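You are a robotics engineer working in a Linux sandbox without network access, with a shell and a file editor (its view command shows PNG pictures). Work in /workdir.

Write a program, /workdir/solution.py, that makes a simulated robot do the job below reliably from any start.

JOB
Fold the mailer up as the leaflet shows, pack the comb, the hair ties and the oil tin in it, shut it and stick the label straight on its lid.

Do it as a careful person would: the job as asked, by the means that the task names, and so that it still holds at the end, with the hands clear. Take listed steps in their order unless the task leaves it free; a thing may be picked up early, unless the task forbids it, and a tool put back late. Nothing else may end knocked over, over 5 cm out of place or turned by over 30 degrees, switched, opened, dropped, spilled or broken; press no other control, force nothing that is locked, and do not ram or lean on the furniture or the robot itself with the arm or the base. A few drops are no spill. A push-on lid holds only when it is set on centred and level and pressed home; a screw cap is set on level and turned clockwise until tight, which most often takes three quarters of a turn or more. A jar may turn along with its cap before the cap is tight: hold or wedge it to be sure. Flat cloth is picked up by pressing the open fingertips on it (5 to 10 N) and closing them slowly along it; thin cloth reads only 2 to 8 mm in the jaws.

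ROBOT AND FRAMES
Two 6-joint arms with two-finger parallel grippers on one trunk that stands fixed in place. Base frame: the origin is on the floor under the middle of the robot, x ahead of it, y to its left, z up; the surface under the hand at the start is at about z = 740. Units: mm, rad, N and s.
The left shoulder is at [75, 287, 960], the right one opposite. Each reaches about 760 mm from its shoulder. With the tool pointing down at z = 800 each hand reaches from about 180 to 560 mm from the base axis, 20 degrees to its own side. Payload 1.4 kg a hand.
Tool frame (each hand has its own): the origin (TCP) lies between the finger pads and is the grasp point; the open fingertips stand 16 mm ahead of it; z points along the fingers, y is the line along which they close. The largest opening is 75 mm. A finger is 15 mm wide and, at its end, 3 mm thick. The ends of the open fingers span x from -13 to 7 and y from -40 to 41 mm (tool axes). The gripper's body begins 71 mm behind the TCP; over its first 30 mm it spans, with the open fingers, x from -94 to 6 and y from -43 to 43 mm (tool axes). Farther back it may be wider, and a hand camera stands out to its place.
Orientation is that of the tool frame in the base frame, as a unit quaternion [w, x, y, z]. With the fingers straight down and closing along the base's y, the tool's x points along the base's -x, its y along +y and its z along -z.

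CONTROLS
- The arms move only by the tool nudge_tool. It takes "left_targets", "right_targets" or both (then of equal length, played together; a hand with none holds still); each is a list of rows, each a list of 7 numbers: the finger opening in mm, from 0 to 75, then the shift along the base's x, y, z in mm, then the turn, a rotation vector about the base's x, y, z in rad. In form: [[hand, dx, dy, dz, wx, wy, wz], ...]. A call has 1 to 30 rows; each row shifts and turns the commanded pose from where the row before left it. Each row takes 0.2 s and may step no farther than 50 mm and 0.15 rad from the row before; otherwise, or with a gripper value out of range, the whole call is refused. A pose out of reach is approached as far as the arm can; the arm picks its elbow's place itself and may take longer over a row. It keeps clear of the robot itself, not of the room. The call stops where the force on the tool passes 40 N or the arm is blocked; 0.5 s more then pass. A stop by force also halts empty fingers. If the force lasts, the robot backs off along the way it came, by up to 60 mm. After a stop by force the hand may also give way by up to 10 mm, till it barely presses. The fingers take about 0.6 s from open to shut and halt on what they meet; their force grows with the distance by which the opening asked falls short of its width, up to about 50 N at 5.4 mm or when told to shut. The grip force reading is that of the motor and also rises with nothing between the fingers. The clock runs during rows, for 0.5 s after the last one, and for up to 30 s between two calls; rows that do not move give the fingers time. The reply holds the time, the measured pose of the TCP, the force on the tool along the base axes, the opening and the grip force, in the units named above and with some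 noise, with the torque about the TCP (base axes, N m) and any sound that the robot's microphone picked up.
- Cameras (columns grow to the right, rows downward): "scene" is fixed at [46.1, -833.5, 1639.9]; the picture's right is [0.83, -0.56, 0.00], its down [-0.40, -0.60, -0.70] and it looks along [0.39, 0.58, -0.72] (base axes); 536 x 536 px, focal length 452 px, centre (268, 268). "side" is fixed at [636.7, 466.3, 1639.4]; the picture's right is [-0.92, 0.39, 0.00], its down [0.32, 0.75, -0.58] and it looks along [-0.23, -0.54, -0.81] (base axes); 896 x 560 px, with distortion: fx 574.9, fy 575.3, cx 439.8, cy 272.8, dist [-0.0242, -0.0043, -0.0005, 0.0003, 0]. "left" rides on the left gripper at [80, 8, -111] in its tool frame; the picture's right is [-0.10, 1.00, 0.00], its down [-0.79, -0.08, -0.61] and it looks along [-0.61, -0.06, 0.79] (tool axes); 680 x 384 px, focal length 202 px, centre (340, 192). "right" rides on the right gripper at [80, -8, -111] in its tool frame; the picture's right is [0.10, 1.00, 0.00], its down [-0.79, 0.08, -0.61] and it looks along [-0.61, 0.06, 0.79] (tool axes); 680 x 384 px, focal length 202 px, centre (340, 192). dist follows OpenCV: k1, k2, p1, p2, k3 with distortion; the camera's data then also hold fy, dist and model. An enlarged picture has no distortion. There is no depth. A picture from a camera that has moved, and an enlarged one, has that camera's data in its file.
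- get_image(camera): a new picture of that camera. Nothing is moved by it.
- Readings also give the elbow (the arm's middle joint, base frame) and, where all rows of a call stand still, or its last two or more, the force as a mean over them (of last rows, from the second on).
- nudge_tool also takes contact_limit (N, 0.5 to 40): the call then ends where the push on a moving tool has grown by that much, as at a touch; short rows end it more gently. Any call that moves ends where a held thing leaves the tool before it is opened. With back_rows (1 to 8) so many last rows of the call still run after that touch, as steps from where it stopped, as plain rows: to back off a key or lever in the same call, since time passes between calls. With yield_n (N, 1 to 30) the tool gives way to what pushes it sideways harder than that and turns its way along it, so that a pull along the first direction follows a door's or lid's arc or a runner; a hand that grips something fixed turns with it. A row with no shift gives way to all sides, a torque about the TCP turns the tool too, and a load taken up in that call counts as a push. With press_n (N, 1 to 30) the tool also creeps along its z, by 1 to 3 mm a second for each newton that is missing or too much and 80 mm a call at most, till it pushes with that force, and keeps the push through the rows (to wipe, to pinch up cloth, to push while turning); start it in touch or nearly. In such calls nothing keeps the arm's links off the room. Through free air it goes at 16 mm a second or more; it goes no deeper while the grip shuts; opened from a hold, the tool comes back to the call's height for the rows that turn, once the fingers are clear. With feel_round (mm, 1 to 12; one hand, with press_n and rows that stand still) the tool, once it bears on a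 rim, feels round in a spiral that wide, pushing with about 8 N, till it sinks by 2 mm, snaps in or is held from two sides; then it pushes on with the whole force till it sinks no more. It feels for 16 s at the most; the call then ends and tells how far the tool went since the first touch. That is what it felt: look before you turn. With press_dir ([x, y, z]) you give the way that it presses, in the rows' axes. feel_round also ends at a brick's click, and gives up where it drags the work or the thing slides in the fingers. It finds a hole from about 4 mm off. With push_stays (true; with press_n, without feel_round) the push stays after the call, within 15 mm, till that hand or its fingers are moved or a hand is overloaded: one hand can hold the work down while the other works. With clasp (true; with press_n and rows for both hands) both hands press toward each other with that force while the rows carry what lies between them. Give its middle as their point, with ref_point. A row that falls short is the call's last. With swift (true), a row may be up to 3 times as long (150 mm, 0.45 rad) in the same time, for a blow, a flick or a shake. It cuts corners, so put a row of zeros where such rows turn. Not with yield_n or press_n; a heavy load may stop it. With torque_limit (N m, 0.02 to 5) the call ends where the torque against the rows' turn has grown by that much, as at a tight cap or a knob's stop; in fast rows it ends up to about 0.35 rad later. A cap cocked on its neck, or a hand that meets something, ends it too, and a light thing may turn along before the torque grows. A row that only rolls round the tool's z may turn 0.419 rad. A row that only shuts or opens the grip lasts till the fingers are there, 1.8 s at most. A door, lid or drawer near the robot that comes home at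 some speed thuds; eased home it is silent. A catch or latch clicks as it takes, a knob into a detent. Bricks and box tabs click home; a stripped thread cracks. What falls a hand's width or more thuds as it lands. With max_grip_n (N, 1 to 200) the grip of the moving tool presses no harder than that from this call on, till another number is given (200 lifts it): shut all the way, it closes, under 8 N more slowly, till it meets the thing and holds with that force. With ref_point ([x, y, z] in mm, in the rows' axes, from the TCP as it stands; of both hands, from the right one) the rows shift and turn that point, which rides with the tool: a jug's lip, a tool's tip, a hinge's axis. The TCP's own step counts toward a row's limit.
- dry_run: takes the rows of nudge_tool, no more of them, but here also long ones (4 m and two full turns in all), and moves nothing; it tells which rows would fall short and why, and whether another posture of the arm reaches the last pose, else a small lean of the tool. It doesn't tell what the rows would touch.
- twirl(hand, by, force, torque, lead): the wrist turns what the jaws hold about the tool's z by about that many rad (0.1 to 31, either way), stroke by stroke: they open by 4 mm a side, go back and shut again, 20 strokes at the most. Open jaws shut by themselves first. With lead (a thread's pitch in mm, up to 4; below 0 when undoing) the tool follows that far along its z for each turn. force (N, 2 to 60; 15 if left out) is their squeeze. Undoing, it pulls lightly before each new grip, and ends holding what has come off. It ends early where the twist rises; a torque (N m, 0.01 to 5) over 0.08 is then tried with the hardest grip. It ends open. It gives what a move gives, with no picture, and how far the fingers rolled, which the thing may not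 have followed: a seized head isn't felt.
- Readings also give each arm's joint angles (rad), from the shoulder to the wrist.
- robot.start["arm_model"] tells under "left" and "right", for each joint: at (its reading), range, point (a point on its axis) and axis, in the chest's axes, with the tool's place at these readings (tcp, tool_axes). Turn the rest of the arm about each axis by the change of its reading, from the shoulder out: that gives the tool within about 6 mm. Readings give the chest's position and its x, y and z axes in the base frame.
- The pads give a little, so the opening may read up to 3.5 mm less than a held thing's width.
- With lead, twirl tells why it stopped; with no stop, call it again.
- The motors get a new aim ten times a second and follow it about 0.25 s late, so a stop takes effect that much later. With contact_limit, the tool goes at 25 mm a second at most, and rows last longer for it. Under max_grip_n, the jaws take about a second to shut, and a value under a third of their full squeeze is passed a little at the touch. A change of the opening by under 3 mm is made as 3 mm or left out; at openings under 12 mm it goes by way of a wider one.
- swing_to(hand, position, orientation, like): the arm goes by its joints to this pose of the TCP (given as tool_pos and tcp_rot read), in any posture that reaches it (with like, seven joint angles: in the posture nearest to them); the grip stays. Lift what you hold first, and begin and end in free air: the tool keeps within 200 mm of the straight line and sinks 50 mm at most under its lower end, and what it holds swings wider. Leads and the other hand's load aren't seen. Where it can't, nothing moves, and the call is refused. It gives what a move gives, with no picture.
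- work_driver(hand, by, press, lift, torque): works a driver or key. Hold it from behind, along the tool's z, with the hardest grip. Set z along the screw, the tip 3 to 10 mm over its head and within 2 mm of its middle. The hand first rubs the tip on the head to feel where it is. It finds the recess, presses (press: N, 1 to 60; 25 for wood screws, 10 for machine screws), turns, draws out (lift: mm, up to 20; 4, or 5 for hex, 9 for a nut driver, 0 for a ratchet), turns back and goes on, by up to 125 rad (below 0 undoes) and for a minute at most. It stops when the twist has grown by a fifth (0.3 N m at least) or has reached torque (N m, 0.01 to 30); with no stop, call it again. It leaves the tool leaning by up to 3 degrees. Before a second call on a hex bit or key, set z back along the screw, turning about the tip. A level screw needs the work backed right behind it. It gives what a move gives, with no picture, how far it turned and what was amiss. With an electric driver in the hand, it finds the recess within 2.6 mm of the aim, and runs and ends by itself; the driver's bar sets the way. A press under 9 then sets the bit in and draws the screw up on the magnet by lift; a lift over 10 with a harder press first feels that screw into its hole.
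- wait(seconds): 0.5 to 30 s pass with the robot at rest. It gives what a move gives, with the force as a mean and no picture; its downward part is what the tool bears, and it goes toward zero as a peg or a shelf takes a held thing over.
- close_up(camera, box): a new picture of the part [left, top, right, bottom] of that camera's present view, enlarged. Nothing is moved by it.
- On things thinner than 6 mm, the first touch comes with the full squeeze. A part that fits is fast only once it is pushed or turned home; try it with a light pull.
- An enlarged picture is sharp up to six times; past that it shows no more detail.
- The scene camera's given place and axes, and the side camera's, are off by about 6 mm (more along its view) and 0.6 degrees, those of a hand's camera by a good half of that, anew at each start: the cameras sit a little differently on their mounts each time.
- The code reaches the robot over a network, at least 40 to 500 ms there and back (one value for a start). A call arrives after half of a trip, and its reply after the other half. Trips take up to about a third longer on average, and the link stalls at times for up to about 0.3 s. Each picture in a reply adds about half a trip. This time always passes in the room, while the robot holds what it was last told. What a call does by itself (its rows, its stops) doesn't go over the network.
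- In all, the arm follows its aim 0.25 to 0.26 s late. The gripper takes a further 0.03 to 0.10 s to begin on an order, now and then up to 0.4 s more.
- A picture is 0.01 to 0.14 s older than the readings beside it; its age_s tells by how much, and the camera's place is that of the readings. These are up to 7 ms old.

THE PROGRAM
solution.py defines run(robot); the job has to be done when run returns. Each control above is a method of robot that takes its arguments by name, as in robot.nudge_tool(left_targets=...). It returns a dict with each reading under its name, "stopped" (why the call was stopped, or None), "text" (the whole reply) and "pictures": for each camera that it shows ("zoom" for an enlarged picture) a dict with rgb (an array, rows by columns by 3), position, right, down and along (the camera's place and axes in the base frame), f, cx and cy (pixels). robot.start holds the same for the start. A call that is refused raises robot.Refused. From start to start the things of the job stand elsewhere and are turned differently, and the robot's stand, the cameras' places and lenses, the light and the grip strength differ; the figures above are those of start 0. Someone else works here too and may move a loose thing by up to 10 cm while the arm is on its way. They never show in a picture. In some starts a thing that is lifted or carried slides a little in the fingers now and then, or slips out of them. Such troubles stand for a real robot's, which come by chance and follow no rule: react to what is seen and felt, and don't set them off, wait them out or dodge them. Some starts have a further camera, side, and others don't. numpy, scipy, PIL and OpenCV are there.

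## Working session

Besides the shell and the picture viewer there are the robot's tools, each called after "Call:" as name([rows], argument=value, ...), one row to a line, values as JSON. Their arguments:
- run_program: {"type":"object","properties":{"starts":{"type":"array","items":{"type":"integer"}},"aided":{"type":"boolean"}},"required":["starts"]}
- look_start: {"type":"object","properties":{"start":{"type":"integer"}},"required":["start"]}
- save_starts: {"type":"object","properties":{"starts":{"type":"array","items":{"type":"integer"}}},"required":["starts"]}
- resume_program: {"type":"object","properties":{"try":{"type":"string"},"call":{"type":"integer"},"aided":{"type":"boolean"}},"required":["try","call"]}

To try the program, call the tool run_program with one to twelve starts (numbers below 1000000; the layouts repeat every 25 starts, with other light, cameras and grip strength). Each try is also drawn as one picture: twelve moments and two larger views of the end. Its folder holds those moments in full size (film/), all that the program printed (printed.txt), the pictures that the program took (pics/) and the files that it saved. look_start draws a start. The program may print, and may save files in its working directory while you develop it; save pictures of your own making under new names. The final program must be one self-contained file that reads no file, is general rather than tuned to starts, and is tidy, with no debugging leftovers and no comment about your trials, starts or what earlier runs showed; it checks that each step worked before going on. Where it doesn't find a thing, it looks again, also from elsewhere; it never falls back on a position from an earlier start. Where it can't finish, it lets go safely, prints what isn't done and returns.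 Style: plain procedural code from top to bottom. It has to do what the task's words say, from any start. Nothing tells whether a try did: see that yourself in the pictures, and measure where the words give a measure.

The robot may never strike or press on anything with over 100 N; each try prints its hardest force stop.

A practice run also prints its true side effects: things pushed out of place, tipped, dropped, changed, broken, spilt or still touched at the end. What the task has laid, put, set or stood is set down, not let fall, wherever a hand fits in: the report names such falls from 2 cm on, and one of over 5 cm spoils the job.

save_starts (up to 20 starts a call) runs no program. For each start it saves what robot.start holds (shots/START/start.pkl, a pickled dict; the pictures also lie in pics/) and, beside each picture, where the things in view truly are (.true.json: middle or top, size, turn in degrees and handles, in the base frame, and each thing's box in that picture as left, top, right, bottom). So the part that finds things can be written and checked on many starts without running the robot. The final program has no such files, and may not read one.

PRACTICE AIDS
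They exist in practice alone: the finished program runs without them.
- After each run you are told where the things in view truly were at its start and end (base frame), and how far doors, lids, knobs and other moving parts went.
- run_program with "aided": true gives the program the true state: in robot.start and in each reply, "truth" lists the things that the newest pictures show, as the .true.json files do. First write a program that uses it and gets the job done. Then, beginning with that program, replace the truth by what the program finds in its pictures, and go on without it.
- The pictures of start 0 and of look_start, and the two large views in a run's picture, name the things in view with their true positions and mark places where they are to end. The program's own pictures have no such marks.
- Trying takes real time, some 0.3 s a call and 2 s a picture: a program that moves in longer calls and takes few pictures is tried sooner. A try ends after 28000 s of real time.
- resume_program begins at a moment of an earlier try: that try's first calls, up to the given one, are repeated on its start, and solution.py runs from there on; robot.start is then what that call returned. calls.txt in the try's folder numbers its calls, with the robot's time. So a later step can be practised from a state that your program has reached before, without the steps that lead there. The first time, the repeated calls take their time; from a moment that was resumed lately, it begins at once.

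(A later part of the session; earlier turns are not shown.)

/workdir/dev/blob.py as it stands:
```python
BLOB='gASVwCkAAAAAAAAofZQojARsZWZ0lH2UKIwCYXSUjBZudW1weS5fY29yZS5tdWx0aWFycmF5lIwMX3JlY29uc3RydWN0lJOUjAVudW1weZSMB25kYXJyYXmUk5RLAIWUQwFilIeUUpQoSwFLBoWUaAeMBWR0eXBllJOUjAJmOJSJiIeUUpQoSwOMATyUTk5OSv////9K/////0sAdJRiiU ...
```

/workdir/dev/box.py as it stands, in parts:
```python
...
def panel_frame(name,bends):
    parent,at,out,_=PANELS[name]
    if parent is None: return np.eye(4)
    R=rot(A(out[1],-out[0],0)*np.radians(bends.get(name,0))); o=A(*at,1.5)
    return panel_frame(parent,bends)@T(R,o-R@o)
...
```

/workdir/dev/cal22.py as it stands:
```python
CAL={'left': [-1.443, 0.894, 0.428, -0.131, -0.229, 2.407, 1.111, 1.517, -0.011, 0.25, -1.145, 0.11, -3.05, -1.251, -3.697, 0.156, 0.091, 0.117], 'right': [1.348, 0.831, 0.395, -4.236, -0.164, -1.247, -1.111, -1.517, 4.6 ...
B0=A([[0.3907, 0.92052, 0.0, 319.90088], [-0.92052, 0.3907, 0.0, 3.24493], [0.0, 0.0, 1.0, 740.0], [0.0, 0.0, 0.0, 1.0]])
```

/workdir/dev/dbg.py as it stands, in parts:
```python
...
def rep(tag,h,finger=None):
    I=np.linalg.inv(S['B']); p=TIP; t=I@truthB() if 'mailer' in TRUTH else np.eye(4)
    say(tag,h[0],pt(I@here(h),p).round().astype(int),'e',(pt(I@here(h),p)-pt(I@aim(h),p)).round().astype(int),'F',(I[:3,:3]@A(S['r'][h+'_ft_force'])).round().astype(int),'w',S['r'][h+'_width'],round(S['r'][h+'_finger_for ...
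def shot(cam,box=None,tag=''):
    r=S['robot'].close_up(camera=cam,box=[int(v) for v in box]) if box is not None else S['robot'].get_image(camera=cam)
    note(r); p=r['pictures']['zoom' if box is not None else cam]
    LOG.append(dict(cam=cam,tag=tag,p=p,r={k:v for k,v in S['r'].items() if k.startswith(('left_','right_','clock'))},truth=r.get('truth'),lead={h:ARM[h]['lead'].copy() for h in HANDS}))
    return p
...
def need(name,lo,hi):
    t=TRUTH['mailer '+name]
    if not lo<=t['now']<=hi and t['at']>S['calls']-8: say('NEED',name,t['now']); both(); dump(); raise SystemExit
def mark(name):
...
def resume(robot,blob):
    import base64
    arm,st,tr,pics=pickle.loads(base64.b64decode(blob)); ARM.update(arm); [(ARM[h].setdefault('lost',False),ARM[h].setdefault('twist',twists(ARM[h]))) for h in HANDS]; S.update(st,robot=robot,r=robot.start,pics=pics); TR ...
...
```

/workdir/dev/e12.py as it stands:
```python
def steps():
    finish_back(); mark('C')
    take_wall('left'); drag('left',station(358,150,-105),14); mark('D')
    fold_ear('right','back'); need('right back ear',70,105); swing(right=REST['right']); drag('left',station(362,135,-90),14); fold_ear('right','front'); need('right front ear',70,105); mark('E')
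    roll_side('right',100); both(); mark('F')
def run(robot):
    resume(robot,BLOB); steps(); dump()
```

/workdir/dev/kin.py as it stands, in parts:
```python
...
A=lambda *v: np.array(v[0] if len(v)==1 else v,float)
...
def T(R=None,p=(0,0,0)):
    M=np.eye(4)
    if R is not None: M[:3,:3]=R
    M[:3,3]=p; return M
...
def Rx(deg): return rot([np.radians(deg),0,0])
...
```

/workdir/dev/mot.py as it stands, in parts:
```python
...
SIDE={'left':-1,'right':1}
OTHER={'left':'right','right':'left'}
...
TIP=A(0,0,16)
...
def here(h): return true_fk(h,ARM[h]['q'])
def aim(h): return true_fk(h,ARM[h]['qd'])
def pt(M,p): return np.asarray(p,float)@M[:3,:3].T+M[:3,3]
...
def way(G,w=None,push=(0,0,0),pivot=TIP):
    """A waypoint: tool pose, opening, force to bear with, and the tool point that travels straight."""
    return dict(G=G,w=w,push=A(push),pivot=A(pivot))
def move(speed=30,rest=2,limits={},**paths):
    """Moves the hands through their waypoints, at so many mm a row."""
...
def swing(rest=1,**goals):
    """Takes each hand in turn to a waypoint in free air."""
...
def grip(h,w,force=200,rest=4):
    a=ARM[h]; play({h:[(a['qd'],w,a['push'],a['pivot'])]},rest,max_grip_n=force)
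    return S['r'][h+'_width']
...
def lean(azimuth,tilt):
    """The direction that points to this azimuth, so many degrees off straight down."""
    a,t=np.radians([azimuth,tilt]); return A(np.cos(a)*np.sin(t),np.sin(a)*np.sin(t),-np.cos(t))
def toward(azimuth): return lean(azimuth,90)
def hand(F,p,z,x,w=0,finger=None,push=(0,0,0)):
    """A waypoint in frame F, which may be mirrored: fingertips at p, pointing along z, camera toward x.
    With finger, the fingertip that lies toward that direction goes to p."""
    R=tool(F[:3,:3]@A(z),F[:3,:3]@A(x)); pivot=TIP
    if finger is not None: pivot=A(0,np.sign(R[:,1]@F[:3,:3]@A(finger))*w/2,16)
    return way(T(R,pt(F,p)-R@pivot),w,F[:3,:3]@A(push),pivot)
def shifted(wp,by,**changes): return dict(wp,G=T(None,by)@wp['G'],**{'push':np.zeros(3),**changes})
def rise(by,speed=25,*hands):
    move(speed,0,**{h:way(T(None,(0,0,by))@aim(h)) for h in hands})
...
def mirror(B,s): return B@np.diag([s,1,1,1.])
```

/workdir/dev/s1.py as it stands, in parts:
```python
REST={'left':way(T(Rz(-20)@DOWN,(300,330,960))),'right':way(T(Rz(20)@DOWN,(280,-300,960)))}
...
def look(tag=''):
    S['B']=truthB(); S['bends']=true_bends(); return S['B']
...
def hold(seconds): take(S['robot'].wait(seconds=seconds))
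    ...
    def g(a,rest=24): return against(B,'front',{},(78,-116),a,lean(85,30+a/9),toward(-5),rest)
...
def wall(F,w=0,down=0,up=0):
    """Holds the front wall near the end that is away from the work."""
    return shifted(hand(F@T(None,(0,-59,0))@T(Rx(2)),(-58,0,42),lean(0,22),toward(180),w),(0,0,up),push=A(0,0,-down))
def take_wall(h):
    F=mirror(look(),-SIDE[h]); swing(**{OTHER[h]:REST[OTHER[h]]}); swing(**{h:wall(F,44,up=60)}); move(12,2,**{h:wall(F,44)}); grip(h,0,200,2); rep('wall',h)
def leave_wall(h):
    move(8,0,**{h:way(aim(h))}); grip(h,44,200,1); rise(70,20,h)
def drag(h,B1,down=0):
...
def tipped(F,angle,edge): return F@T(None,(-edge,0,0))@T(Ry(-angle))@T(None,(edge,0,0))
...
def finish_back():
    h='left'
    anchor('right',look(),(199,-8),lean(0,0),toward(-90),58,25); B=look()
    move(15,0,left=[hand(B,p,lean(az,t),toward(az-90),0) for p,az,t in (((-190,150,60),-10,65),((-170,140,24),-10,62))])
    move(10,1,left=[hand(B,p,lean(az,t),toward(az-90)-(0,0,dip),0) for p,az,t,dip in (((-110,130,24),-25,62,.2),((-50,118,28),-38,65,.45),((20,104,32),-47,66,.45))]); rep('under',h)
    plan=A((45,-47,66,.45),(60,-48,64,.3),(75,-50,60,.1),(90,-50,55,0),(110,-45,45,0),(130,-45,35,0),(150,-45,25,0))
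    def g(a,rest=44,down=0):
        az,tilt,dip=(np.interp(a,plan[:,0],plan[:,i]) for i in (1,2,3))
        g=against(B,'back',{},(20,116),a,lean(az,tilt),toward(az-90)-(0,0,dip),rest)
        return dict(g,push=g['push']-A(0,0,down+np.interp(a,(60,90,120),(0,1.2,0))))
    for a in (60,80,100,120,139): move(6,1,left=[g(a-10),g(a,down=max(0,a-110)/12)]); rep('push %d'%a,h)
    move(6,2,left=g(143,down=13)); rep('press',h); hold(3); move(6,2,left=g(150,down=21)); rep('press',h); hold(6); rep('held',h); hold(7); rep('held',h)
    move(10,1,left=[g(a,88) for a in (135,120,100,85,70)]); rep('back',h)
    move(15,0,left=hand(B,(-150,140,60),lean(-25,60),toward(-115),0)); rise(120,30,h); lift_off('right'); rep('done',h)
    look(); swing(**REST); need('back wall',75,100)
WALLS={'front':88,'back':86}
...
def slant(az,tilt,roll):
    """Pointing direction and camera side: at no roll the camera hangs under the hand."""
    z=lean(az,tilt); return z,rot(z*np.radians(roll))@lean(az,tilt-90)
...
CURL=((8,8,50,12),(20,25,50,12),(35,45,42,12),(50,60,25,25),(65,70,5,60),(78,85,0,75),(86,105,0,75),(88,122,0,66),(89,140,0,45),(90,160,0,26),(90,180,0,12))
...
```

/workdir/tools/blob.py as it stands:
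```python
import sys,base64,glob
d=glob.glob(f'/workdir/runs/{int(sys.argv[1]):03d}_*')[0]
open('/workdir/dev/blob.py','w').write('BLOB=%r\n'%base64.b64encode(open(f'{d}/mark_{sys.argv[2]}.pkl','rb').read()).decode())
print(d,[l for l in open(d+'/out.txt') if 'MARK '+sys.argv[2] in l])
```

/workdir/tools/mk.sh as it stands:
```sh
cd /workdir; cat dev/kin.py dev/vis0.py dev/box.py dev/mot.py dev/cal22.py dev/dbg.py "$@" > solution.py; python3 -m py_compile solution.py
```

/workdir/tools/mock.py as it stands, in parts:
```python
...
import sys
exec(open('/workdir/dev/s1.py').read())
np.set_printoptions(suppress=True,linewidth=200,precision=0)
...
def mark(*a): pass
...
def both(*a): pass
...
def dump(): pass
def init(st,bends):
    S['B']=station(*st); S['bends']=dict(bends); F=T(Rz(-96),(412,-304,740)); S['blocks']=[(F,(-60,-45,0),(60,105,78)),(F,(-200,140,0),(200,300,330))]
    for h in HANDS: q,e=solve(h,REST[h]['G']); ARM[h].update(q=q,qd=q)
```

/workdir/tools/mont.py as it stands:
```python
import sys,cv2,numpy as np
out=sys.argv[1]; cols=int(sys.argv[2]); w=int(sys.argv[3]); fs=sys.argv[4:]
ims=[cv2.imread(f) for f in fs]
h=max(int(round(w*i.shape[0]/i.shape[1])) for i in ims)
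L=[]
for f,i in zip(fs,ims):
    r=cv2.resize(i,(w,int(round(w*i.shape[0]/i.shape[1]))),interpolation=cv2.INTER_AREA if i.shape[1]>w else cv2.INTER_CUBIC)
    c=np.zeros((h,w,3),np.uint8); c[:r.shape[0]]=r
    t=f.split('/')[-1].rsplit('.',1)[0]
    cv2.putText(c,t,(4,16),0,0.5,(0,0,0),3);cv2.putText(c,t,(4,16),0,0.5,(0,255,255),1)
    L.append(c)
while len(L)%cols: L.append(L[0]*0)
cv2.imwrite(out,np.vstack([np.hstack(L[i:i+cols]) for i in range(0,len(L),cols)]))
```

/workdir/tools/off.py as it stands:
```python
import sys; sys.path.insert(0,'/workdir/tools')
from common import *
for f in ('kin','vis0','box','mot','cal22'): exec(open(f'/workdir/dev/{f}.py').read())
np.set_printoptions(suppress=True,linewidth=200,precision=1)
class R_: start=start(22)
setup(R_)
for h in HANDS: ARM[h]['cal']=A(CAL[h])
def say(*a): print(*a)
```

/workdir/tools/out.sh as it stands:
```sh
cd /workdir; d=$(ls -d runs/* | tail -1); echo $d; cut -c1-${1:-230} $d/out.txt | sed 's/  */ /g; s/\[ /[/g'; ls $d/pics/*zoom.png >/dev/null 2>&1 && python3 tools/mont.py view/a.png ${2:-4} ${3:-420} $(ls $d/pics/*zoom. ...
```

```bash
cd /workdir; tools/out.sh 200 4 420; ls runs/049*/pics
```

```text
runs/049_start22
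96/260 anchor r [199 -9 0] e [0 -1 -3] F [1 -2 29] w 57.6 0 o [0 2 -1] B [0 0 0] llw=9 rfe=-10
98/269 under l [21 105 29] e [1 1 -3] F [-3 -3 1] w 0.0 41 o [-1 -1 -3] B [0 0 0] bw=48 llw=9 rfe=-10
99/271 push 60 l [22 89 50] e [2 -2 2] F [2 5 -2] w 0.0 41 o [-1 -1 -3] B [0 0 0] bw=57 llw=9 rfe=-10 row=1.5
100/273 push 80 l [21 75 53] e [1 2 -4] F [2 6 -2] w 0.0 41 o [-1 -1 -3] B [0 0 0] bw=74 llw=9 rfe=-10 row=0.7
101/275 push 100 l [20 50 57] e [0 -3 -1] F [2 5 0] w 0.0 40 o [-1 -1 -3] B [0 0 0] bw=101 fw=87 rfe=-10
102/277 push 120 l [19 30 48] e [-1 -4 -5] F [2 4 0] w 0.0 41 o [-1 -1 -3] B [0 0 0] bw=124 fw=87 rfe=-10
103/278 push 139 l [18 20 40] e [-2 2 -1] F [1 5 3] w 0.0 41 o [-1 -1 -3] B [0 0 0] bw=137 fw=87 rfe=-10
104/280 press l [17 18 35] e [-3 2 -4] F [2 3 12] w 0.0 41 o [-1 -1 -3] B [0 0 0] bw=141 fw=87 lbe=-8 rbe=-8 rfe=-10
106/286 press l [17 14 28] e [-3 2 -5] F [0 3 22] w 0.0 40 o [-1 -1 -3] B [0 0 0] bw=147 fw=87 lbe=-22 rbe=-22 rfe=-10
107/292 held l [17 10 18] e [-3 -2 -15] F [3 1 17] w 0.0 40 o [-1 -1 -3] B [0 0 0] bw=160 fw=67 lbe=-66 lid=-6 rbe=-66 rfe=-10
108/300 held l [16 9 17] e [-4 -3 -17] F [3 0 17] w 0.0 41 o [-1 -1 -3] B [-1 -1 0] bw=161 fw=63 lbe=-74 lid=-6 rbe=-74 rfe=-10
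109/304 back l [20 83 49] e [0 0 -5] F [-3 -4 1] w 0.0 41 o [-1 -1 -3] B [-1 -1 0] bw=99 lbe=-41 llw=7 rbe=-41 rfe=-10
113/312 done l [-147 140 183] e [3 0 3] F [0 -1 -2] w 0.0 40 o [2 3 0] B [-1 -1 0] lbe=-41 llw=7 rbe=-41 rfe=-10
115/322 MARK C
118/332 wall l [-55 -63 43] e [3 -2 1] F [-1 -1 3] w 0.0 44 o [-1 -2 1] B [18 35 -7] bw=97 fw=57 lbe=-41 lfe=-4 llw=7 low=0.3 rfe=-4
120/338 dragged l [-59 -69 29] e [-1 -9 -13] F [1 1 2] w 0.0 44 o [1 -2 1] B [-9 54 5] bw=85 fw=47 lbe=-41 lfe=-2.3 llw=7 low=0.3 rfe=-2.4
120/338 MARK D
122/346 at r [132 80 23] e [0 1 1] F [-1 3 -2] w 0.0 42 o [-3 -10 -13] B [0 -2 -1] bw=85 fw=47 lfe=-2.2 low=0.3 rbe=-41
123/348 back 25 r [137 47 28] e [2 1 0] F [0 3 -2] w 0.0 42 o [-7 -14 -14] B [2 -18 -7] bw=84 fw=46 lfe=-2.2 low=0.3 rbe=-41
124/349 back 45 r [125 30 32] e [-2 -4 1] F [-1 3 -2] w 0.0 41 o [-7 -14 -14] B [-5 -30 -9] bw=82 fw=49 lfe=-2.6 low=0.3 rbe=-41 row=0.5
125/351 back 65 r [112 21 34] e [-4 -4 3] F [-1 1 -2] w 0.0 42 o [-7 -14 -14] B [-7 -32 -9] bw=83 fw=49 lfe=-2.7 low=0.3 rbe=-41
126/354 back 90 r [96 17 33] e [-3 -2 2] F [1 0 0] w 0.0 42 o [-7 -14 -14] B [-15 -36 -9] bw=76 fw=50 lfe=-2.5 low=0.6 rbe=-48 row=-0.6
127/357 back 120 r [69 27 35] e [-9 5 10] F [2 -2 0] w 0.0 42 o [-7 -14 -14] B [-42 -38 0] bw=71 fw=57 lfe=-4 low=0.8 rbe=-43 rfe=-5 row=-0.7
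128/358 back 141 r [59 36 30] e [-6 5 7] F [3 -2 1] w 0.0 42 o [-7 -13 -14] B [-48 -39 4] bw=78 fw=58 lfe=-5 low=0.7 rbe=-45 rfe=-5 row=-0.3
129/366 held r [59 37 29] e [-6 6 7] F [2 -2 0] w 0.0 42 o [-7 -14 -15] B [-49 -38 4] bw=78 fw=58 lfe=-4 low=0.7 rbe=-45 rfe=-5 row=-0.3
130/369 down r [99 19 12] e [1 0 -1] F [0 0 1] w 0.0 42 o [-7 -14 -15] B [-47 -49 4] bw=81 fw=62 lfe=-7 rbe=-41 rfe=-7 row=0.3
131/372 off r [137 24 36] e [0 3 0] F [-1 2 -2] w 0.0 42 o [-7 -14 -15] B [-47 -49 4] bw=81 fw=62 lfe=-7 rbe=-41 rfe=-7 row=0.3
131/372 NEED right back ear -41.1
170_zoom.json
170_zoom.png
171_zoom.json
171_zoom.png
```

```bash
cd /workdir
python3 - <<'E'
s=open('dev/s1.py').read()
old=s[s.index("    move(6,2,left=g(143,down=13)); rep('press',h); hold(3)"):s.index("    move(10,1,left=[g(a,88) for a in (135")]
new='''    move(6,2,left=g(143,down=12)); rep('press',h); z0=pt(here(h),TIP)[2]
    for down in np.arange(14,22,0.7):
        move(6,2,left=g(143,down=down)); rep('press %d'%down,h)
        if z0-pt(here(h),TIP)[2]>5.3: break
    move(6,1,left=g(148,down=5)); rep('ease',h); hold(5); rep('held',h); hold(7); rep('held',h)
'''
s=s.replace(old,new)
s=s.replace("look(); swing(**REST); need('back wall',75,100)","look(); swing(**REST); need('back wall',82,95); need('front wall',80,95)")
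open('dev/s1.py','w').write(s)
s=open('dev/dbg.py').read()
s=s.replace("if not lo<=t['now']<=hi and t['at']>S['calls']-8:","if not lo<=t['now']<=hi and t['at']>S['calls']-10:")
open('dev/dbg.py','w').write(s)
E
tools/mk.sh dev/blob.py dev/s1.py dev/e12.py
```

```text
(no output)
```

Call:
resume_program(try="044_start22", call=93, aided=true)

```text
start 22: the program ran to its end; ended at 463 s after 88 calls; force stops 1, the hardest at 40 N; side effects: kit box front is still touched; picture: runs/050_start22/film.png
truly, at the start (base frame, mm): mailer middle [313.0, -4.0, 741.0], turned -68.0 degrees; comb middle [619.0, 320.0, 748.0], turned 14.0 degrees; mailer inside top [317.0, -2.0, 743.0], turned -68.0 degrees; hair ties middle [435.0, 397.0, 748.0], turned 43.0 degrees; oil tin middle [360.0, 240.0, 749.0], turned -49.0 degrees; label middle [412.0, -304.0, 815.0], turned -96.0 degrees; mailer front wall middle [228.0, -37.0, 741.0], turned to 0.0 degrees (shut 90.0, open 0.0); mailer left inner wall middle [239.0, 184.0, 741.0], turned to 0.0 degrees (shut 90.0, open 0.0); mailer left back ear middle [352.0, 142.0, 741.0], turned to 0.0 degrees (shut 90.0, open 0.0); mailer left wall top middle [252.0, 152.0, 741.0], turned to 0.0 degrees (shut 90.0, open 0.0); mailer right front ear middle [274.0, -149.0, 741.0], turned to -0.0 degrees (shut 90.0, open 0.0); mailer left outer wall middle [265.0, 118.0, 741.0], turned to -0.0 degrees (shut 90.0, open 0.0); mailer left front ear middle [185.0, 76.0, 741.0], turned to -0.0 degrees (shut 90.0, open 0.0); mailer right outer wall middle [362.0, -125.0, 741.0], turned to -0.0 degrees (shut 90.0, open 0.0); mailer left lid wing middle [442.0, 167.0, 741.0], turned to 0.0 degrees (shut 90.0,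 open 0.0); mailer back wall middle [399.0, 30.0, 741.0], turned to -0.0 degrees (shut 90.0, open 0.0)
truly, at the end (base frame, mm): mailer middle [360.0, 133.0, 742.0], turned -91.0 degrees; comb middle [494.0, 479.0, 748.0], turned 19.0 degrees; mailer inside top [364.0, 133.0, 743.0], turned -91.0 degrees; hair ties middle [332.0, 512.0, 748.0], turned 29.0 degrees; oil tin middle [222.0, 462.0, 749.0], turned -8.0 degrees; label middle [412.0, -304.0, 815.0], turned -96.0 degrees; mailer right inner wall middle [357.0, 24.0, 812.0], turned to 71.2 degrees (shut 90.0, open 0.0); mailer left front ear middle [297.0, 255.0, 772.0], turned to -9.9 degrees (shut 90.0, open 0.0); mailer front wall middle [299.0, 134.0, 774.0], turned to 87.5 degrees (shut 90.0, open 0.0); mailer right wall top middle [357.0, -6.0, 796.0], turned to 33.7 degrees (shut 90.0, open 0.0); mailer right front ear middle [324.0, 38.0, 774.0], turned to 88.1 degrees (shut 90.0, open 0.0); mailer right lid wing middle [433.0, 21.0, 863.0], turned to 1.0 degrees (shut 90.0, open 0.0); mailer right outer wall middle [357.0, 15.0, 767.0], turned to 51.7 degrees (shut 90.0, open 0.0); mailer right back ear middle [395.0, 36.0, 776.0], turned to 87.4 degrees (shut 90.0, open 0.0); mailer left outer wall middle [362.0, 264.0, 742.0], turned to 0.7 degrees (shut 90.0, open 0.0); mailer left wall top middle [363.0, 300.0, 742.0], turned to 0.5 degrees (shut 90.0, open 0.0)
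truly, parts that move: mailer front wall turns from 90 (shut) to 0 (open) degrees: 0 at the start, 0 to 89.2 on the way, 87.5 at the end; mailer left inner wall turns from 90 (shut) to 0 (open) degrees: 0 at the start, 0 to 0.4 on the way, 0.4 at the end; mailer left back ear turns from 90 (shut) to 0 (open) degrees: 0 at the start, -25.6 to 0.2 on the way, -9.5 at the end; mailer left wall top turns from 90 (shut) to 0 (open) degrees: 0 at the start, 0 to 0.6 on the way, 0.5 at the end; mailer right front ear turns from 90 (shut) to 0 (open) degrees: -0 at the start, -10.1 to 148.9 on the way, 88.1 at the end; mailer left outer wall turns from 90 (shut) to 0 (open) degrees: -0 at the start, -0 to 6.2 on the way, 0.7 at the end; mailer left front ear turns from 90 (shut) to 0 (open) degrees: -0 at the start, -10.1 to -0 on the way, -9.9 at the end; mailer right outer wall turns from 90 (shut) to 0 (open) degrees: -0 at the start, -0 to 90.4 on the way, 51.7 at the end
```

```bash
cd /workdir; tools/out.sh 200 4 420 | tail -n +9; ls runs/050*/pics
```

```text
104/280 press l [17 18 35] e [-3 2 -4] F [1 3 11] w 0.0 41 o [-1 -1 -3] B [0 0 0] bw=141 fw=87 lbe=-8 rbe=-8 rfe=-10
105/281 press 14 l [18 17 34] e [-2 1 -5] F [2 3 11] w 0.0 41 o [-1 -1 -3] B [0 0 0] bw=143 fw=87 lbe=-14 rbe=-14 rfe=-10
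106/283 press 14 l [17 17 33] e [-3 1 -6] F [1 1 12] w 0.0 41 o [-1 -1 -3] B [0 0 0] bw=144 fw=87 lbe=-17 rbe=-17 rfe=-10
107/284 press 15 l [17 16 32] e [-3 0 -7] F [2 2 10] w 0.0 40 o [-1 -1 -3] B [0 0 0] bw=145 fw=87 lbe=-19 rbe=-19 rfe=-10
108/285 press 16 l [16 16 31] e [-4 0 -8] F [0 0 10] w 0.0 40 o [-1 -1 -3] B [0 0 0] bw=145 fw=87 lbe=-20 rbe=-20 rfe=-10
109/286 press 16 l [17 16 31] e [-3 0 -8] F [2 1 11] w 0.0 40 o [-1 -1 -3] B [0 0 0] bw=146 fw=87 lbe=-22 rbe=-22 rfe=-10
110/288 press 17 l [16 15 30] e [-4 -1 -9] F [3 0 12] w 0.0 40 o [-1 -1 -3] B [0 0 0] bw=146 fw=87 lbe=-23 rbe=-23 rfe=-10
111/289 press 18 l [16 15 29] e [-4 -1 -10] F [3 0 12] w 0.0 41 o [-1 -1 -3] B [0 0 0] bw=147 fw=87 lbe=-25 rbe=-25 rfe=-10
112/291 ease l [18 14 32] e [-2 2 -3] F [-4 1 5] w 0.0 41 o [-1 -1 -3] B [0 0 0] bw=146 fw=87 lbe=-26 rbe=-26 rfe=-10
113/296 held l [18 14 32] e [-2 1 -3] F [-2 1 6] w 0.0 41 o [-1 -1 -3] B [-1 -1 0] bw=146 fw=87 lbe=-25 rbe=-25 rfe=-10
114/304 held l [19 15 33] e [-1 2 -2] F [-1 2 5] w 0.0 41 o [-1 -1 -3] B [-1 -1 0] bw=146 fw=87 lbe=-25 rbe=-25 rfe=-10
115/307 back l [20 83 49] e [0 1 -5] F [-2 -5 2] w 0.0 41 o [-1 -1 -3] B [-1 -1 0] bw=86 lbe=-11 llw=9 rbe=-11 rfe=-10
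119/316 done l [-147 141 184] e [3 1 4] F [1 0 -1] w 0.0 41 o [3 3 0] B [-1 -1 0] lbe=-11 llw=9 rbe=-11 rfe=-10
121/324 MARK C
124/334 wall l [-57 -60 41] e [1 0 -1] F [0 1 4] w 2.5 57 o [3 2 0] B [1 3 0] bw=85 fw=88 lbe=-11 lfe=-10 llw=9 rfe=-10
126/340 dragged l [-58 -60 40] e [0 1 -2] F [1 -1 14] w 2.5 57 o [0 3 -1] B [0 4 -1] bw=82 fw=88 lbe=-11 lfe=-10 llw=9 rfe=-10
126/340 MARK D
128/348 at r [139 88 19] e [7 8 -3] F [3 1 2] w 0.0 42 o [0 1 -1] B [0 0 1] bw=82 fw=88 lfe=-10 rbe=-17
129/350 back 25 r [137 48 26] e [2 1 -3] F [-1 2 -2] w 0.0 42 o [0 1 -1] B [-1 0 1] fw=89 lfe=-10 rbe=26 rfe=-10
130/352 back 45 r [128 34 31] e [1 1 0] F [0 2 -2] w 0.0 42 o [0 1 -1] B [-1 0 1] fw=88 lfe=-10 rbe=45 rfe=-10
131/354 back 65 r [116 24 31] e [0 0 0] F [1 1 -3] w 0.0 41 o [0 1 -1] B [-1 0 1] fw=88 lfe=-10 rbe=66 rfe=-10
132/356 back 90 r [97 18 32] e [-2 0 2] F [2 0 -1] w 0.0 42 o [0 1 -1] B [-1 0 1] bw=82 fw=88 lfe=-10 rbe=93 rfe=-10
133/359 back 120 r [70 26 34] e [-7 4 9] F [3 -1 2] w 0.0 42 o [0 1 -1] B [-1 0 1] bw=79 fw=88 lfe=-10 rbe=128 rfe=-10
134/361 back 141 r [57 34 31] e [-7 3 8] F [2 0 2] w 0.0 41 o [0 1 -1] B [-1 0 1] bw=78 fw=88 lfe=-10 rbe=147 rfe=-10
135/369 held r [57 36 31] e [-8 5 9] F [3 -1 1] w 0.0 42 o [-1 1 -2] B [-1 0 1] bw=78 fw=88 lfe=-10 rbe=148 rfe=-10
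136/372 down r [99 19 11] e [2 0 -2] F [-1 0 2] w 0.0 42 o [0 0 -2] B [-1 0 1] bw=78 fw=88 lfe=-10 rbe=92 rfe=-10
137/374 off r [136 23 36] e [0 1 0] F [-1 -1 -2] w 0.0 42 o [0 0 -2] B [-1 0 1] fw=88 lfe=-10 rbe=87 rfe=-10
140/386 dragged l [-58 -63 40] e [0 -3 -2] F [-1 -1 16] w 2.5 57 o [0 -1 0] B [-1 1 0] bw=77 fw=88 lbe=-11 lfe=-10 llw=9 rfe=-10
142/392 at r [128 -83 35] e [1 1 0] F [1 -2 0] w 0.0 42 o [0 -3 -2] B [0 0 0] bw=77 fw=88 lfe=-10 rbe=87 rfe=-10
143/395 front 25 r [133 -53 35] e [0 -6 -1] F [2 -4 1] w 0.0 42 o [0 -3 -2] B [0 0 0] bw=77 fw=88 lfe=-10 rbe=87 rfe=20
144/396 front 45 r [129 -40 33] e [3 -5 -3] F [2 -3 1] w 0.0 42 o [0 -3 -2] B [0 0 0] bw=77 fw=88 lfe=-10 rbe=87 rfe=41
145/398 front 65 r [116 -24 38] e [1 2 1] F [2 -4 1] w 0.0 42 o [0 -3 -2] B [0 0 0] fw=88 lfe=-10 rbe=87 rfe=70
146/399 front 90 r [97 -21 38] e [-2 -1 1] F [3 -3 1] w 0.0 42 o [0 -3 -2] B [0 0 0] fw=88 lfe=-10 rbe=87 rfe=95
147/401 front 120 r [76 -25 37] e [-3 -1 0] F [3 -1 0] w 0.0 42 o [0 -3 -2] B [0 0 0] bw=77 fw=88 lfe=-10 rbe=87 rfe=124
148/402 front 141 r [63 -37 37] e [-3 -5 1] F [2 -1 1] w 0.0 42 o [0 -3 -2] B [0 0 0] bw=77 fw=88 lfe=-10 rbe=87 rfe=148
149/410 held r [63 -38 37] e [-4 -6 1] F [3 -2 0] w 0.0 42 o [0 -3 -2] B [0 0 0] bw=77 fw=88 lfe=-10 rbe=87 rfe=149
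150/412 down r [98 -20 36] e [0 0 -1] F [-2 2 -1] w 0.0 42 o [0 -3 -2] B [0 0 0] fw=88 lfe=-10 rbe=87 rfe=97
151/414 off r [136 -21 47] e [-1 3 0] F [-2 2 -2] w 0.0 42 o [0 -3 -2] B [0 0 0] fw=88 lfe=-10 rbe=87 rfe=88
151/414 MARK E
152/416 tipped l [-68 -59 48] e [-3 1 0] F [1 1 -1] w 2.5 58 o [0 1 0] B [-7 3 0] bw=77 fw=89 lfe=-10 low=6 rbe=87 rfe=88
154/423 under r [224 -15 19] e [0 -1 0] F [0 -1 2] w 12.1 0 o [-3 0 0] B [-6 3 0] bw=77 fw=89 lbe=-10 lfe=-10 low=6 rfe=88
155/424 down r [225 -14 17] e [1 0 -1] F [2 -2 2] w 11.9 0 o [-4 -2 -1] B [-6 1 0] bw=77 fw=88 lbe=-10 lfe=-10 low=0.8 rfe=88 riw=5 row=9 rwt=5
156/427 curl 20 25 r [212 -14 55] e [4 0 -2] F [3 -1 -1] w 11.9 0 o [-4 -1 -1] B [0 1 0] bw=77 fw=88 lfe=-10 low=0.8 rbe=87 rfe=88 riw=12 row=20 rwt=13
157/430 curl 35 45 r [173 -14 90] e [1 0 -1] F [1 1 -2] w 11.9 0 o [-5 -2 -1] B [0 1 0] fw=88 lfe=-10 low=0.8 rbe=87 rfe=88 riw=7 row=49 rwt=8
158/432 curl 50 60 r [136 -13 104] e [-2 0 1] F [3 -2 0] w 25.7 0 o [-5 -2 -1] B [0 1 0] fw=88 lfe=-10 low=0.8 rbe=87 rfe=88 riw=6 row=74 rwt=6
159/435 curl 65 70 r [118 -14 105] e [-2 0 1] F [4 -2 1] w 60.3 0 o [-4 -1 -1] B [0 1 0] fw=88 lfe=-10 low=0.8 rbe=90 rfe=90 riw=9 row=90 rwt=11
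160/437 curl 78 85 r [103 -16 88] e [6 -1 -2] F [5 -2 1] w 74.7 0 o [-4 -1 -1] B [0 1 0] fw=88 lfe=-10 low=0.8 rbe=94 rfe=90 riw=13 row=90 rwt=51
161/439 curl 86 105 r [94 -17 66] e [11 -2 2] F [5 -2 4] w 74.5 0 o [-4 -1 -1] B [0 1 0] fw=88 lfe=-10 low=0.8 rbe=98 rfe=90 riw=34 row=90 rwt=68
161/439 MARK Lr
162/440 curl 88 122 r [88 -14 47] e [7 1 0] F [0 0 4] w 66.4 0 o [-4 -1 -1] B [0 1 0] bw=78 fw=88 lfe=-10 low=0.7 rbe=95 rfe=90 riw=62 row=90 rwt=62
163/442 curl 89 140 r [80 -13 32] e [1 2 0] F [0 0 4] w 45.4 1 o [-4 -1 -1] B [1 1 0] bw=79 fw=88 lfe=-10 low=0.7 rbe=89 rfe=89 riw=79 row=88 rwt=60
164/444 STOPPED stopped in row 4 (right hand): the held thing left the tool; the commanded pose is now the measured one
165/446 curl 90 160 r [90 -14 26] e [6 1 6] F [1 2 8] w 25.2 3 o [-4 -2 -1] B [1 1 0] bw=80 fw=88 lfe=-10 low=0.7 rbe=89 rfe=90 riw=107 row=89 rwt=53
167/448 STOPPED stopped in row 3 (right hand): the held thing left the tool; the commanded pose is now the measured one
168/449 curl 90 180 r [96 -13 25] e [2 2 10] F [0 1 9] w 11.0 6 o [-4 -2 -1] B [1 1 0] bw=81 fw=88 lfe=-10 low=0.7 rbe=90 rfe=90 riw=122 row=90 rwt=55
170/451 light r [95 -15 23] e [1 0 9] F [1 0 6] w 8.6 19 o [-4 -2 -2] B [1 1 0] bw=81 fw=88 lfe=-10 low=0.7 rbe=90 rfe=90 riw=121 row=90 rwt=58
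171/453 down 4 r [96 -15 23] e [2 0 8] F [2 -1 11] w 8.6 20 o [-4 -2 -2] B [1 1 0] bw=82 fw=88 lfe=-10 low=0.7 rbe=90 rfe=90 riw=120 row=90 rwt=59
172/454 down 8 r [96 -15 23] e [2 0 8] F [2 -1 15] w 8.6 20 o [-4 -2 -2] B [1 1 0] bw=82 fw=88 lfe=-10 low=0.7 rbe=90 rfe=90 riw=120 row=90 rwt=60
173/455 down 12 r [97 -16 22] e [3 0 7] F [2 0 19] w 8.6 20 o [-4 -2 -2] B [1 1 0] bw=82 fw=88 lfe=-10 low=0.7 rbe=90 rfe=90 riw=120 row=90 rwt=60
174/457 squeezed r [97 -16 22] e [3 0 7] F [1 -1 20] w 8.6 20 o [-4 -2 -2] B [1 1 0] bw=82 fw=88 lfe=-10 low=0.7 rbe=90 rfe=90 riw=119 row=90 rwt=60
177/459 STOPPED stopped in row 1 (right hand): the force on the tool passed its limit at 40 N (the readings are from after the stop); the commanded pose is now the measured one
179/463 off r [90 -14 106] e [-4 1 1] F [1 -1 -1] w 40.3 0 o [-4 -3 -1] B [1 1 0] fw=88 lfe=-10 low=0.7 rbe=87 rfe=88 riw=71 row=52 rwt=34
181/463 MARK F
208_left.json
208_left.png
211_left.json
211_left.png
217_left.json
217_left.png
218_right.json
218_right.png
223_zoom.json
223_zoom.png
224_zoom.json
224_zoom.png
```

```bash
cd /workdir; python3 - <<'E'
from PIL import Image
d='runs/050_start22/pics/'
ims=[Image.open(d+n+'.png') for n in ('208_left','211_left','217_left','218_right')]
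M=Image.new('RGB',(1360,768))
for i,m in enumerate(ims): M.paste(m,(i%2*680,i//2*384))
M.save('view/a.png')
E
```

```text
(no output)
```

View /workdir/view/a.png

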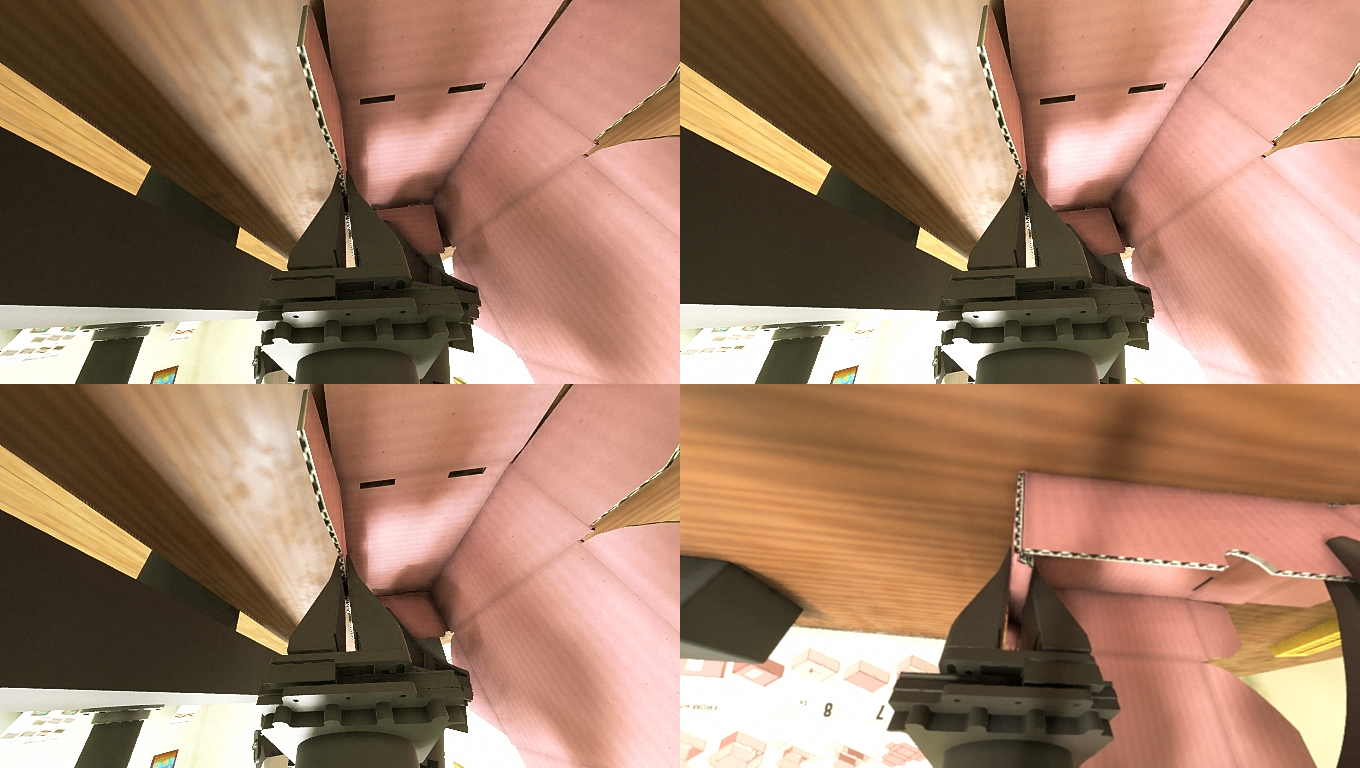

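```bash
cd /workdir
python3 - <<'E'
s=open('dev/s1.py').read()
s=s[:s.index("CURL=(")]+'''CURL=((8,8,50,12),(20,25,50,12),(35,45,42,12),(50,60,25,25),(65,70,5,60),(78,85,0,75),(86,105,0,75),(88,122,0,66),(89,140,0,47),(90,160,0,28),(90,180,0,13))
def roll_side(h,edge):
    o=OTHER[h]; F=mirror(look(),SIDE[h]); R=Rx(20)
    def f(a,b,t,w):
        bends={('outer',1):a,('top',1):b/2,('inner',1):b/2}; M=panel_frame(('inner',1),bends)
        return hand(F,pt(M,(218,-20,-2)),R@lean(180,t),R@toward(-90),w,(-1,0,1),M[:3,2]*min(2.5,b/50))
    move(8,1,**{o:wall(tipped(F,np.degrees(50/(234+edge)),edge))}); rep('tipped',o)
    g=f(*CURL[0]); swing(**{h:shifted(g,F[:3,0]*35+(0,0,40))}); move(12,2,**{h:[shifted(g,F[:3,0]*30),g]}); rep('under',h)
    move(8,1,**{o:wall(F,down=12)}); rep('down',h); F=mirror(look(),SIDE[h])
    for k in CURL[1:8]: move(6,1,**{h:f(*k)}); rep('curl %d %d'%k[:2],h)
    mark('L'+h[0]); finish_side(h)
def finish_side(h):
    o=OTHER[h]; F=mirror(S['B'],SIDE[h]); R=Rx(20)
    def f(a,b,t,w):
        bends={('outer',1):a,('top',1):b/2,('inner',1):b/2}; M=panel_frame(('inner',1),bends)
        return hand(F,pt(M,(218,-20,-2)),R@lean(180,t),R@toward(-90),w,(-1,0,1),M[:3,2]*min(2.5,b/50))
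    leave_wall(o); rep('left wall',h); look()
    def lid(x,y): return hand(F,(x,y,125),*slant(-10,62,0))
    swing(**{o:lid(-175,115)}); move(12,1,**{o:lid(-118,112)}); rep('behind',o)
    for y in (70,55,40): move(8,1,**{o:lid(-118,y)}); rep('lid %d'%y,o)
    for k in CURL[8:]: move(6,1,**{h:f(*k)}); rep('curl %d %d'%k[:2],h)
    g=f(90,180,0,13)
    move(3,3,dict(max_grip_n=8),**{h:dict(g,w=0,push=A(0,0,0))}); rep('light',h)
    for d in (6,12,20): move(3,2,**{h:shifted(g,(0,0,-d/3),w=0,push=A(0,0,-d))}); rep('down %d'%d,h)
    move(3,2,**{h:dict(g,w=0,push=A(0,0,0))}); grip(h,14,200,2); grip(h,0,200,4); rep('squeezed',h); shot(h)
    grip(h,40,200,2); rise(90,15,h); rep('off',h)
'''
open('dev/s1.py','w').write(s)
E
cat > dev/e12.py <<'E'
def steps():
    roll_side('right',100); both(); mark('F')
def run(robot):
    resume(robot,BLOB); steps(); dump()
E
cat > tools/t12.py <<'E'
from mock import *
import mock
mock.shot=lambda *a:0
init((362,135,-90),{'front':87,'back':80,('back ear',1):88,('front ear',1):88})
take_wall('left')
exec(open('/workdir/dev/e12.py').read()); steps()
E
cd tools; python3 t12.py | cut -c1-100 | head -30; cd ..;python3 tools/blob.py 50 E; tools/mk.sh dev/blob.py dev/s1.py dev/e12.py
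```

```text
wall         l [ 21.   9. 140.  21.  70. -72.] j(21, 'l', 4) plat 92 arm 366 link 49
tipped       l [ 13.   7. 142.  21.  60. -79.] j(33, 'l', 3) plat 92 arm 381 link 48
under        r [ 14.  35. 139. -25.  47.  21.] j(19, 'r', 4) plat 60 arm 258 link 9
down         r [ 14.  35. 139. -25.  47.  21.] j(33, 'l', 3) plat 92 arm 234 link 48
curl 20 25   r [ 16.  26. 139. -18.  48.  24.] j(36, 'r', 3) plat 60 arm 209 link 31
curl 35 45   r [ 26.  17. 134.  -5.  61.  31.] j(37, 'r', 3) plat 59 arm 166 link 71
curl 50 60   r [ 38.  18. 120.  15.  82.  38.] j(43, 'r', 3) plat 65 arm 117 link 84
curl 65 70   r [ 47.  28.  99.  40. 101.  47.] j(48, 'r', 4) plat 78 arm 69 link 80
curl 78 85   r [ 50.  35.  89.  46. 105.  52.] j(42, 'r', 4) plat 75 arm 39 link 74
curl 86 105  r [ 52.  40.  87.  44. 105.  53.] j(42, 'r', 4) plat 59 arm 34 link 68
curl 88 122  r [ 52.  42.  88.  42. 105.  53.] j(45, 'r', 4) plat 50 arm 31 link 65
left wall    r [ 52.  42.  88.  42. 105.  53.] j(35, 'l', 3) plat 92 arm 17 link 49
IK short left 178.54958432322093 [479. 324. 873.] [ -18.   75.   16.   86.   34. -116.]
/workdir/runs/050_start22 ['151/414 MARK E\n']
```

```bash
cd /workdir; python3 - <<'E'
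s=open('dev/s1.py').read()
s=s.replace("def lid(x,y): return hand(F,(x,y,125),*slant(-10,62,0))","def lid(x,y): return hand(F,(x,y,135),lean(0,25),toward(-90))")
s=s.replace("swing(**{o:lid(-175,115)}); move(12,1,**{o:lid(-118,112)}); rep('behind',o)","swing(**{o:lid(-116,125)}); rep('behind',o)")
s=s.replace("for y in (70,55,40): move(8,1,**{o:lid(-118,y)})","for y in (70,55,40): move(8,1,**{o:lid(-116,y)})")
s=s.replace("    move(8,0,**{h:way(aim(h))}); grip(h,44,200,1); rise(70,20,h)","    move(8,0,**{h:way(aim(h))}); grip(h,36,200,1); move(15,0,**{h:way(aim(h)@T(None,(0,0,-50)))})")
open('dev/s1.py','w').write(s)
E
cd tools; python3 t12.py | cut -c1-100 | tail -n +11; cd ..; tools/mk.sh dev/blob.py dev/s1.py dev/e12.py
```

```text
curl 88 122  r [ 52.  42.  88.  42. 105.  53.] j(45, 'r', 4) plat 50 arm 31 link 65
left wall    r [ 52.  42.  88.  42. 105.  53.] j(35, 'l', 3) plat 92 arm 31 link 49
behind       l [-2. 50. 57. 74. 65. -6.] j(14, 'l', 4) plat 135 arm 37 link 69
lid 70       l [-2. 36. 82. 64. 65. -7.] j(16, 'l', 4) plat 216 arm 129 link 40
lid 55       l [-2. 33. 87. 62. 65. -7.] j(25, 'l', 4) plat 205 arm 122 link 37
lid 40       l [-2. 29. 92. 61. 65. -7.] j(27, 'l', 4) plat 193 arm 117 link 36
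curl 89 140  r [ 52.  43.  88.  40. 105.  53.] j(47, 'r', 4) plat 45 arm 113 link 59
curl 90 160  r [ 52.  44.  90.  37. 105.  53.] j(49, 'r', 4) plat 42 arm 114 link 47
curl 90 180  r [ 51.  43.  92.  35. 105.  52.] j(52, 'r', 4) plat 41 arm 120 link 41
light        r [ 51.  43.  92.  35. 105.  52.] j(53, 'r', 4) plat 41 arm 124 link 41
down 6       r [ 51.  44.  92.  35. 105.  52.] j(53, 'r', 4) plat 41 arm 124 link 39
down 12      r [ 51.  44.  92.  34. 105.  52.] j(53, 'r', 4) plat 41 arm 124 link 37
down 20      r [ 51.  44.  93.  34. 105.  52.] j(54, 'r', 4) plat 41 arm 124 link 35
squeezed     r [ 51.  43.  92.  35. 105.  52.] j(53, 'r', 4) plat 41 arm 124 link 36
off          r [ 51.  35.  84.  51. 105.  52.] j(37, 'r', 4) plat 41 arm 124 link 41
```

Call:
resume_program(try="050_start22", call=151, aided=true)

```text
start 22: the program ran to its end; ended at 479 s after 35 calls; force stops 0; side effects: kit box left dust is still touched; picture: runs/051_start22/film.png
truly, at the start (base frame, mm): mailer middle [313.0, -4.0, 741.0], turned -68.0 degrees; comb middle [619.0, 320.0, 748.0], turned 14.0 degrees; mailer inside top [317.0, -2.0, 743.0], turned -68.0 degrees; hair ties middle [435.0, 397.0, 748.0], turned 43.0 degrees; oil tin middle [360.0, 240.0, 749.0], turned -49.0 degrees; label middle [412.0, -304.0, 815.0], turned -96.0 degrees; mailer front wall middle [228.0, -37.0, 741.0], turned to 0.0 degrees (shut 90.0, open 0.0); mailer left inner wall middle [239.0, 184.0, 741.0], turned to 0.0 degrees (shut 90.0, open 0.0); mailer left back ear middle [352.0, 142.0, 741.0], turned to 0.0 degrees (shut 90.0, open 0.0); mailer left wall top middle [252.0, 152.0, 741.0], turned to 0.0 degrees (shut 90.0, open 0.0); mailer right front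 ear middle [274.0, -149.0, 741.0], turned to -0.0 degrees (shut 90.0, open 0.0); mailer left outer wall middle [265.0, 118.0, 741.0], turned to -0.0 degrees (shut 90.0, open 0.0); mailer left front ear middle [185.0, 76.0, 741.0], turned to -0.0 degrees (shut 90.0, open 0.0); mailer right outer wall middle [362.0, -125.0, 741.0], turned to -0.0 degrees (shut 90.0, open 0.0); mailer left lid wing middle [442.0, 167.0, 741.0], turned to 0.0 degrees (shut 90.0, open 0.0); mailer back wall middle [399.0, 30.0, 741.0], turned to -0.0 degrees (shut 90.0, open 0.0)
truly, at the end (base frame, mm): mailer middle [354.0, 129.0, 741.0], turned -86.0 degrees; comb middle [494.0, 479.0, 748.0], turned 19.0 degrees; mailer inside top [358.0, 130.0, 743.0], turned -86.0 degrees; hair ties middle [332.0, 512.0, 748.0], turned 29.0 degrees; oil tin middle [222.0, 462.0, 749.0], turned -8.0 degrees; label middle [412.0, -304.0, 815.0], turned -96.0 degrees; mailer left lid wing middle [397.0, 244.0, 864.0], turned to 9.5 degrees (shut 90.0, open 0.0); mailer right wall top middle [361.0, 34.0, 808.0], turned to 65.8 degrees (shut 90.0, open 0.0); mailer right inner wall middle [359.0, 61.0, 788.0], turned to 65.9 degrees (shut 90.0, open 0.0); mailer right lid wing middle [418.0, 23.0, 864.0], turned to 0.4 degrees (shut 90.0, open 0.0); mailer right front ear middle [326.0, 32.0, 774.0], turned to 89.5 degrees (shut 90.0, open 0.0); mailer right outer wall middle [361.0, 31.0, 774.0], turned to 89.4 degrees (shut 90.0, open 0.0); mailer right back ear middle [393.0, 37.0, 772.0], turned to 89.5 degrees (shut 90.0, open 0.0); mailer left back ear middle [407.0, 255.0, 773.0], turned to -9.5 degrees (shut 90.0, open 0.0); mailer lid middle [410.0, 134.0, 864.0], turned to 0.4 degrees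 (shut 90.0, open 0.0); mailer front wall middle [293.0, 125.0, 774.0], turned to 86.6 degrees (shut 90.0, open 0.0)
truly, parts that move: mailer front wall turns from 90 (shut) to 0 (open) degrees: 0 at the start, 0 to 89.2 on the way, 86.6 at the end; mailer left inner wall turns from 90 (shut) to 0 (open) degrees: 0 at the start, 0 to 0.4 on the way, 0.4 at the end; mailer left back ear turns from 90 (shut) to 0 (open) degrees: 0 at the start, -25.6 to 0.2 on the way, -9.5 at the end; mailer left wall top turns from 90 (shut) to 0 (open) degrees: 0 at the start, 0 to 0.6 on the way, 0.6 at the end; mailer right front ear turns from 90 (shut) to 0 (open) degrees: -0 at the start, -10.1 to 148.9 on the way, 89.5 at the end; mailer left outer wall turns from 90 (shut) to 0 (open) degrees: -0 at the start, -0 to 6.2 on the way, 0.6 at the end; mailer left front ear turns from 90 (shut) to 0 (open) degrees: -0 at the start, -10.1 to -0 on the way, -9.9 at the end; mailer right outer wall turns from 90 (shut) to 0 (open) degrees: -0 at the start, -0 to 90.4 on the way, 89.4 at the end
```

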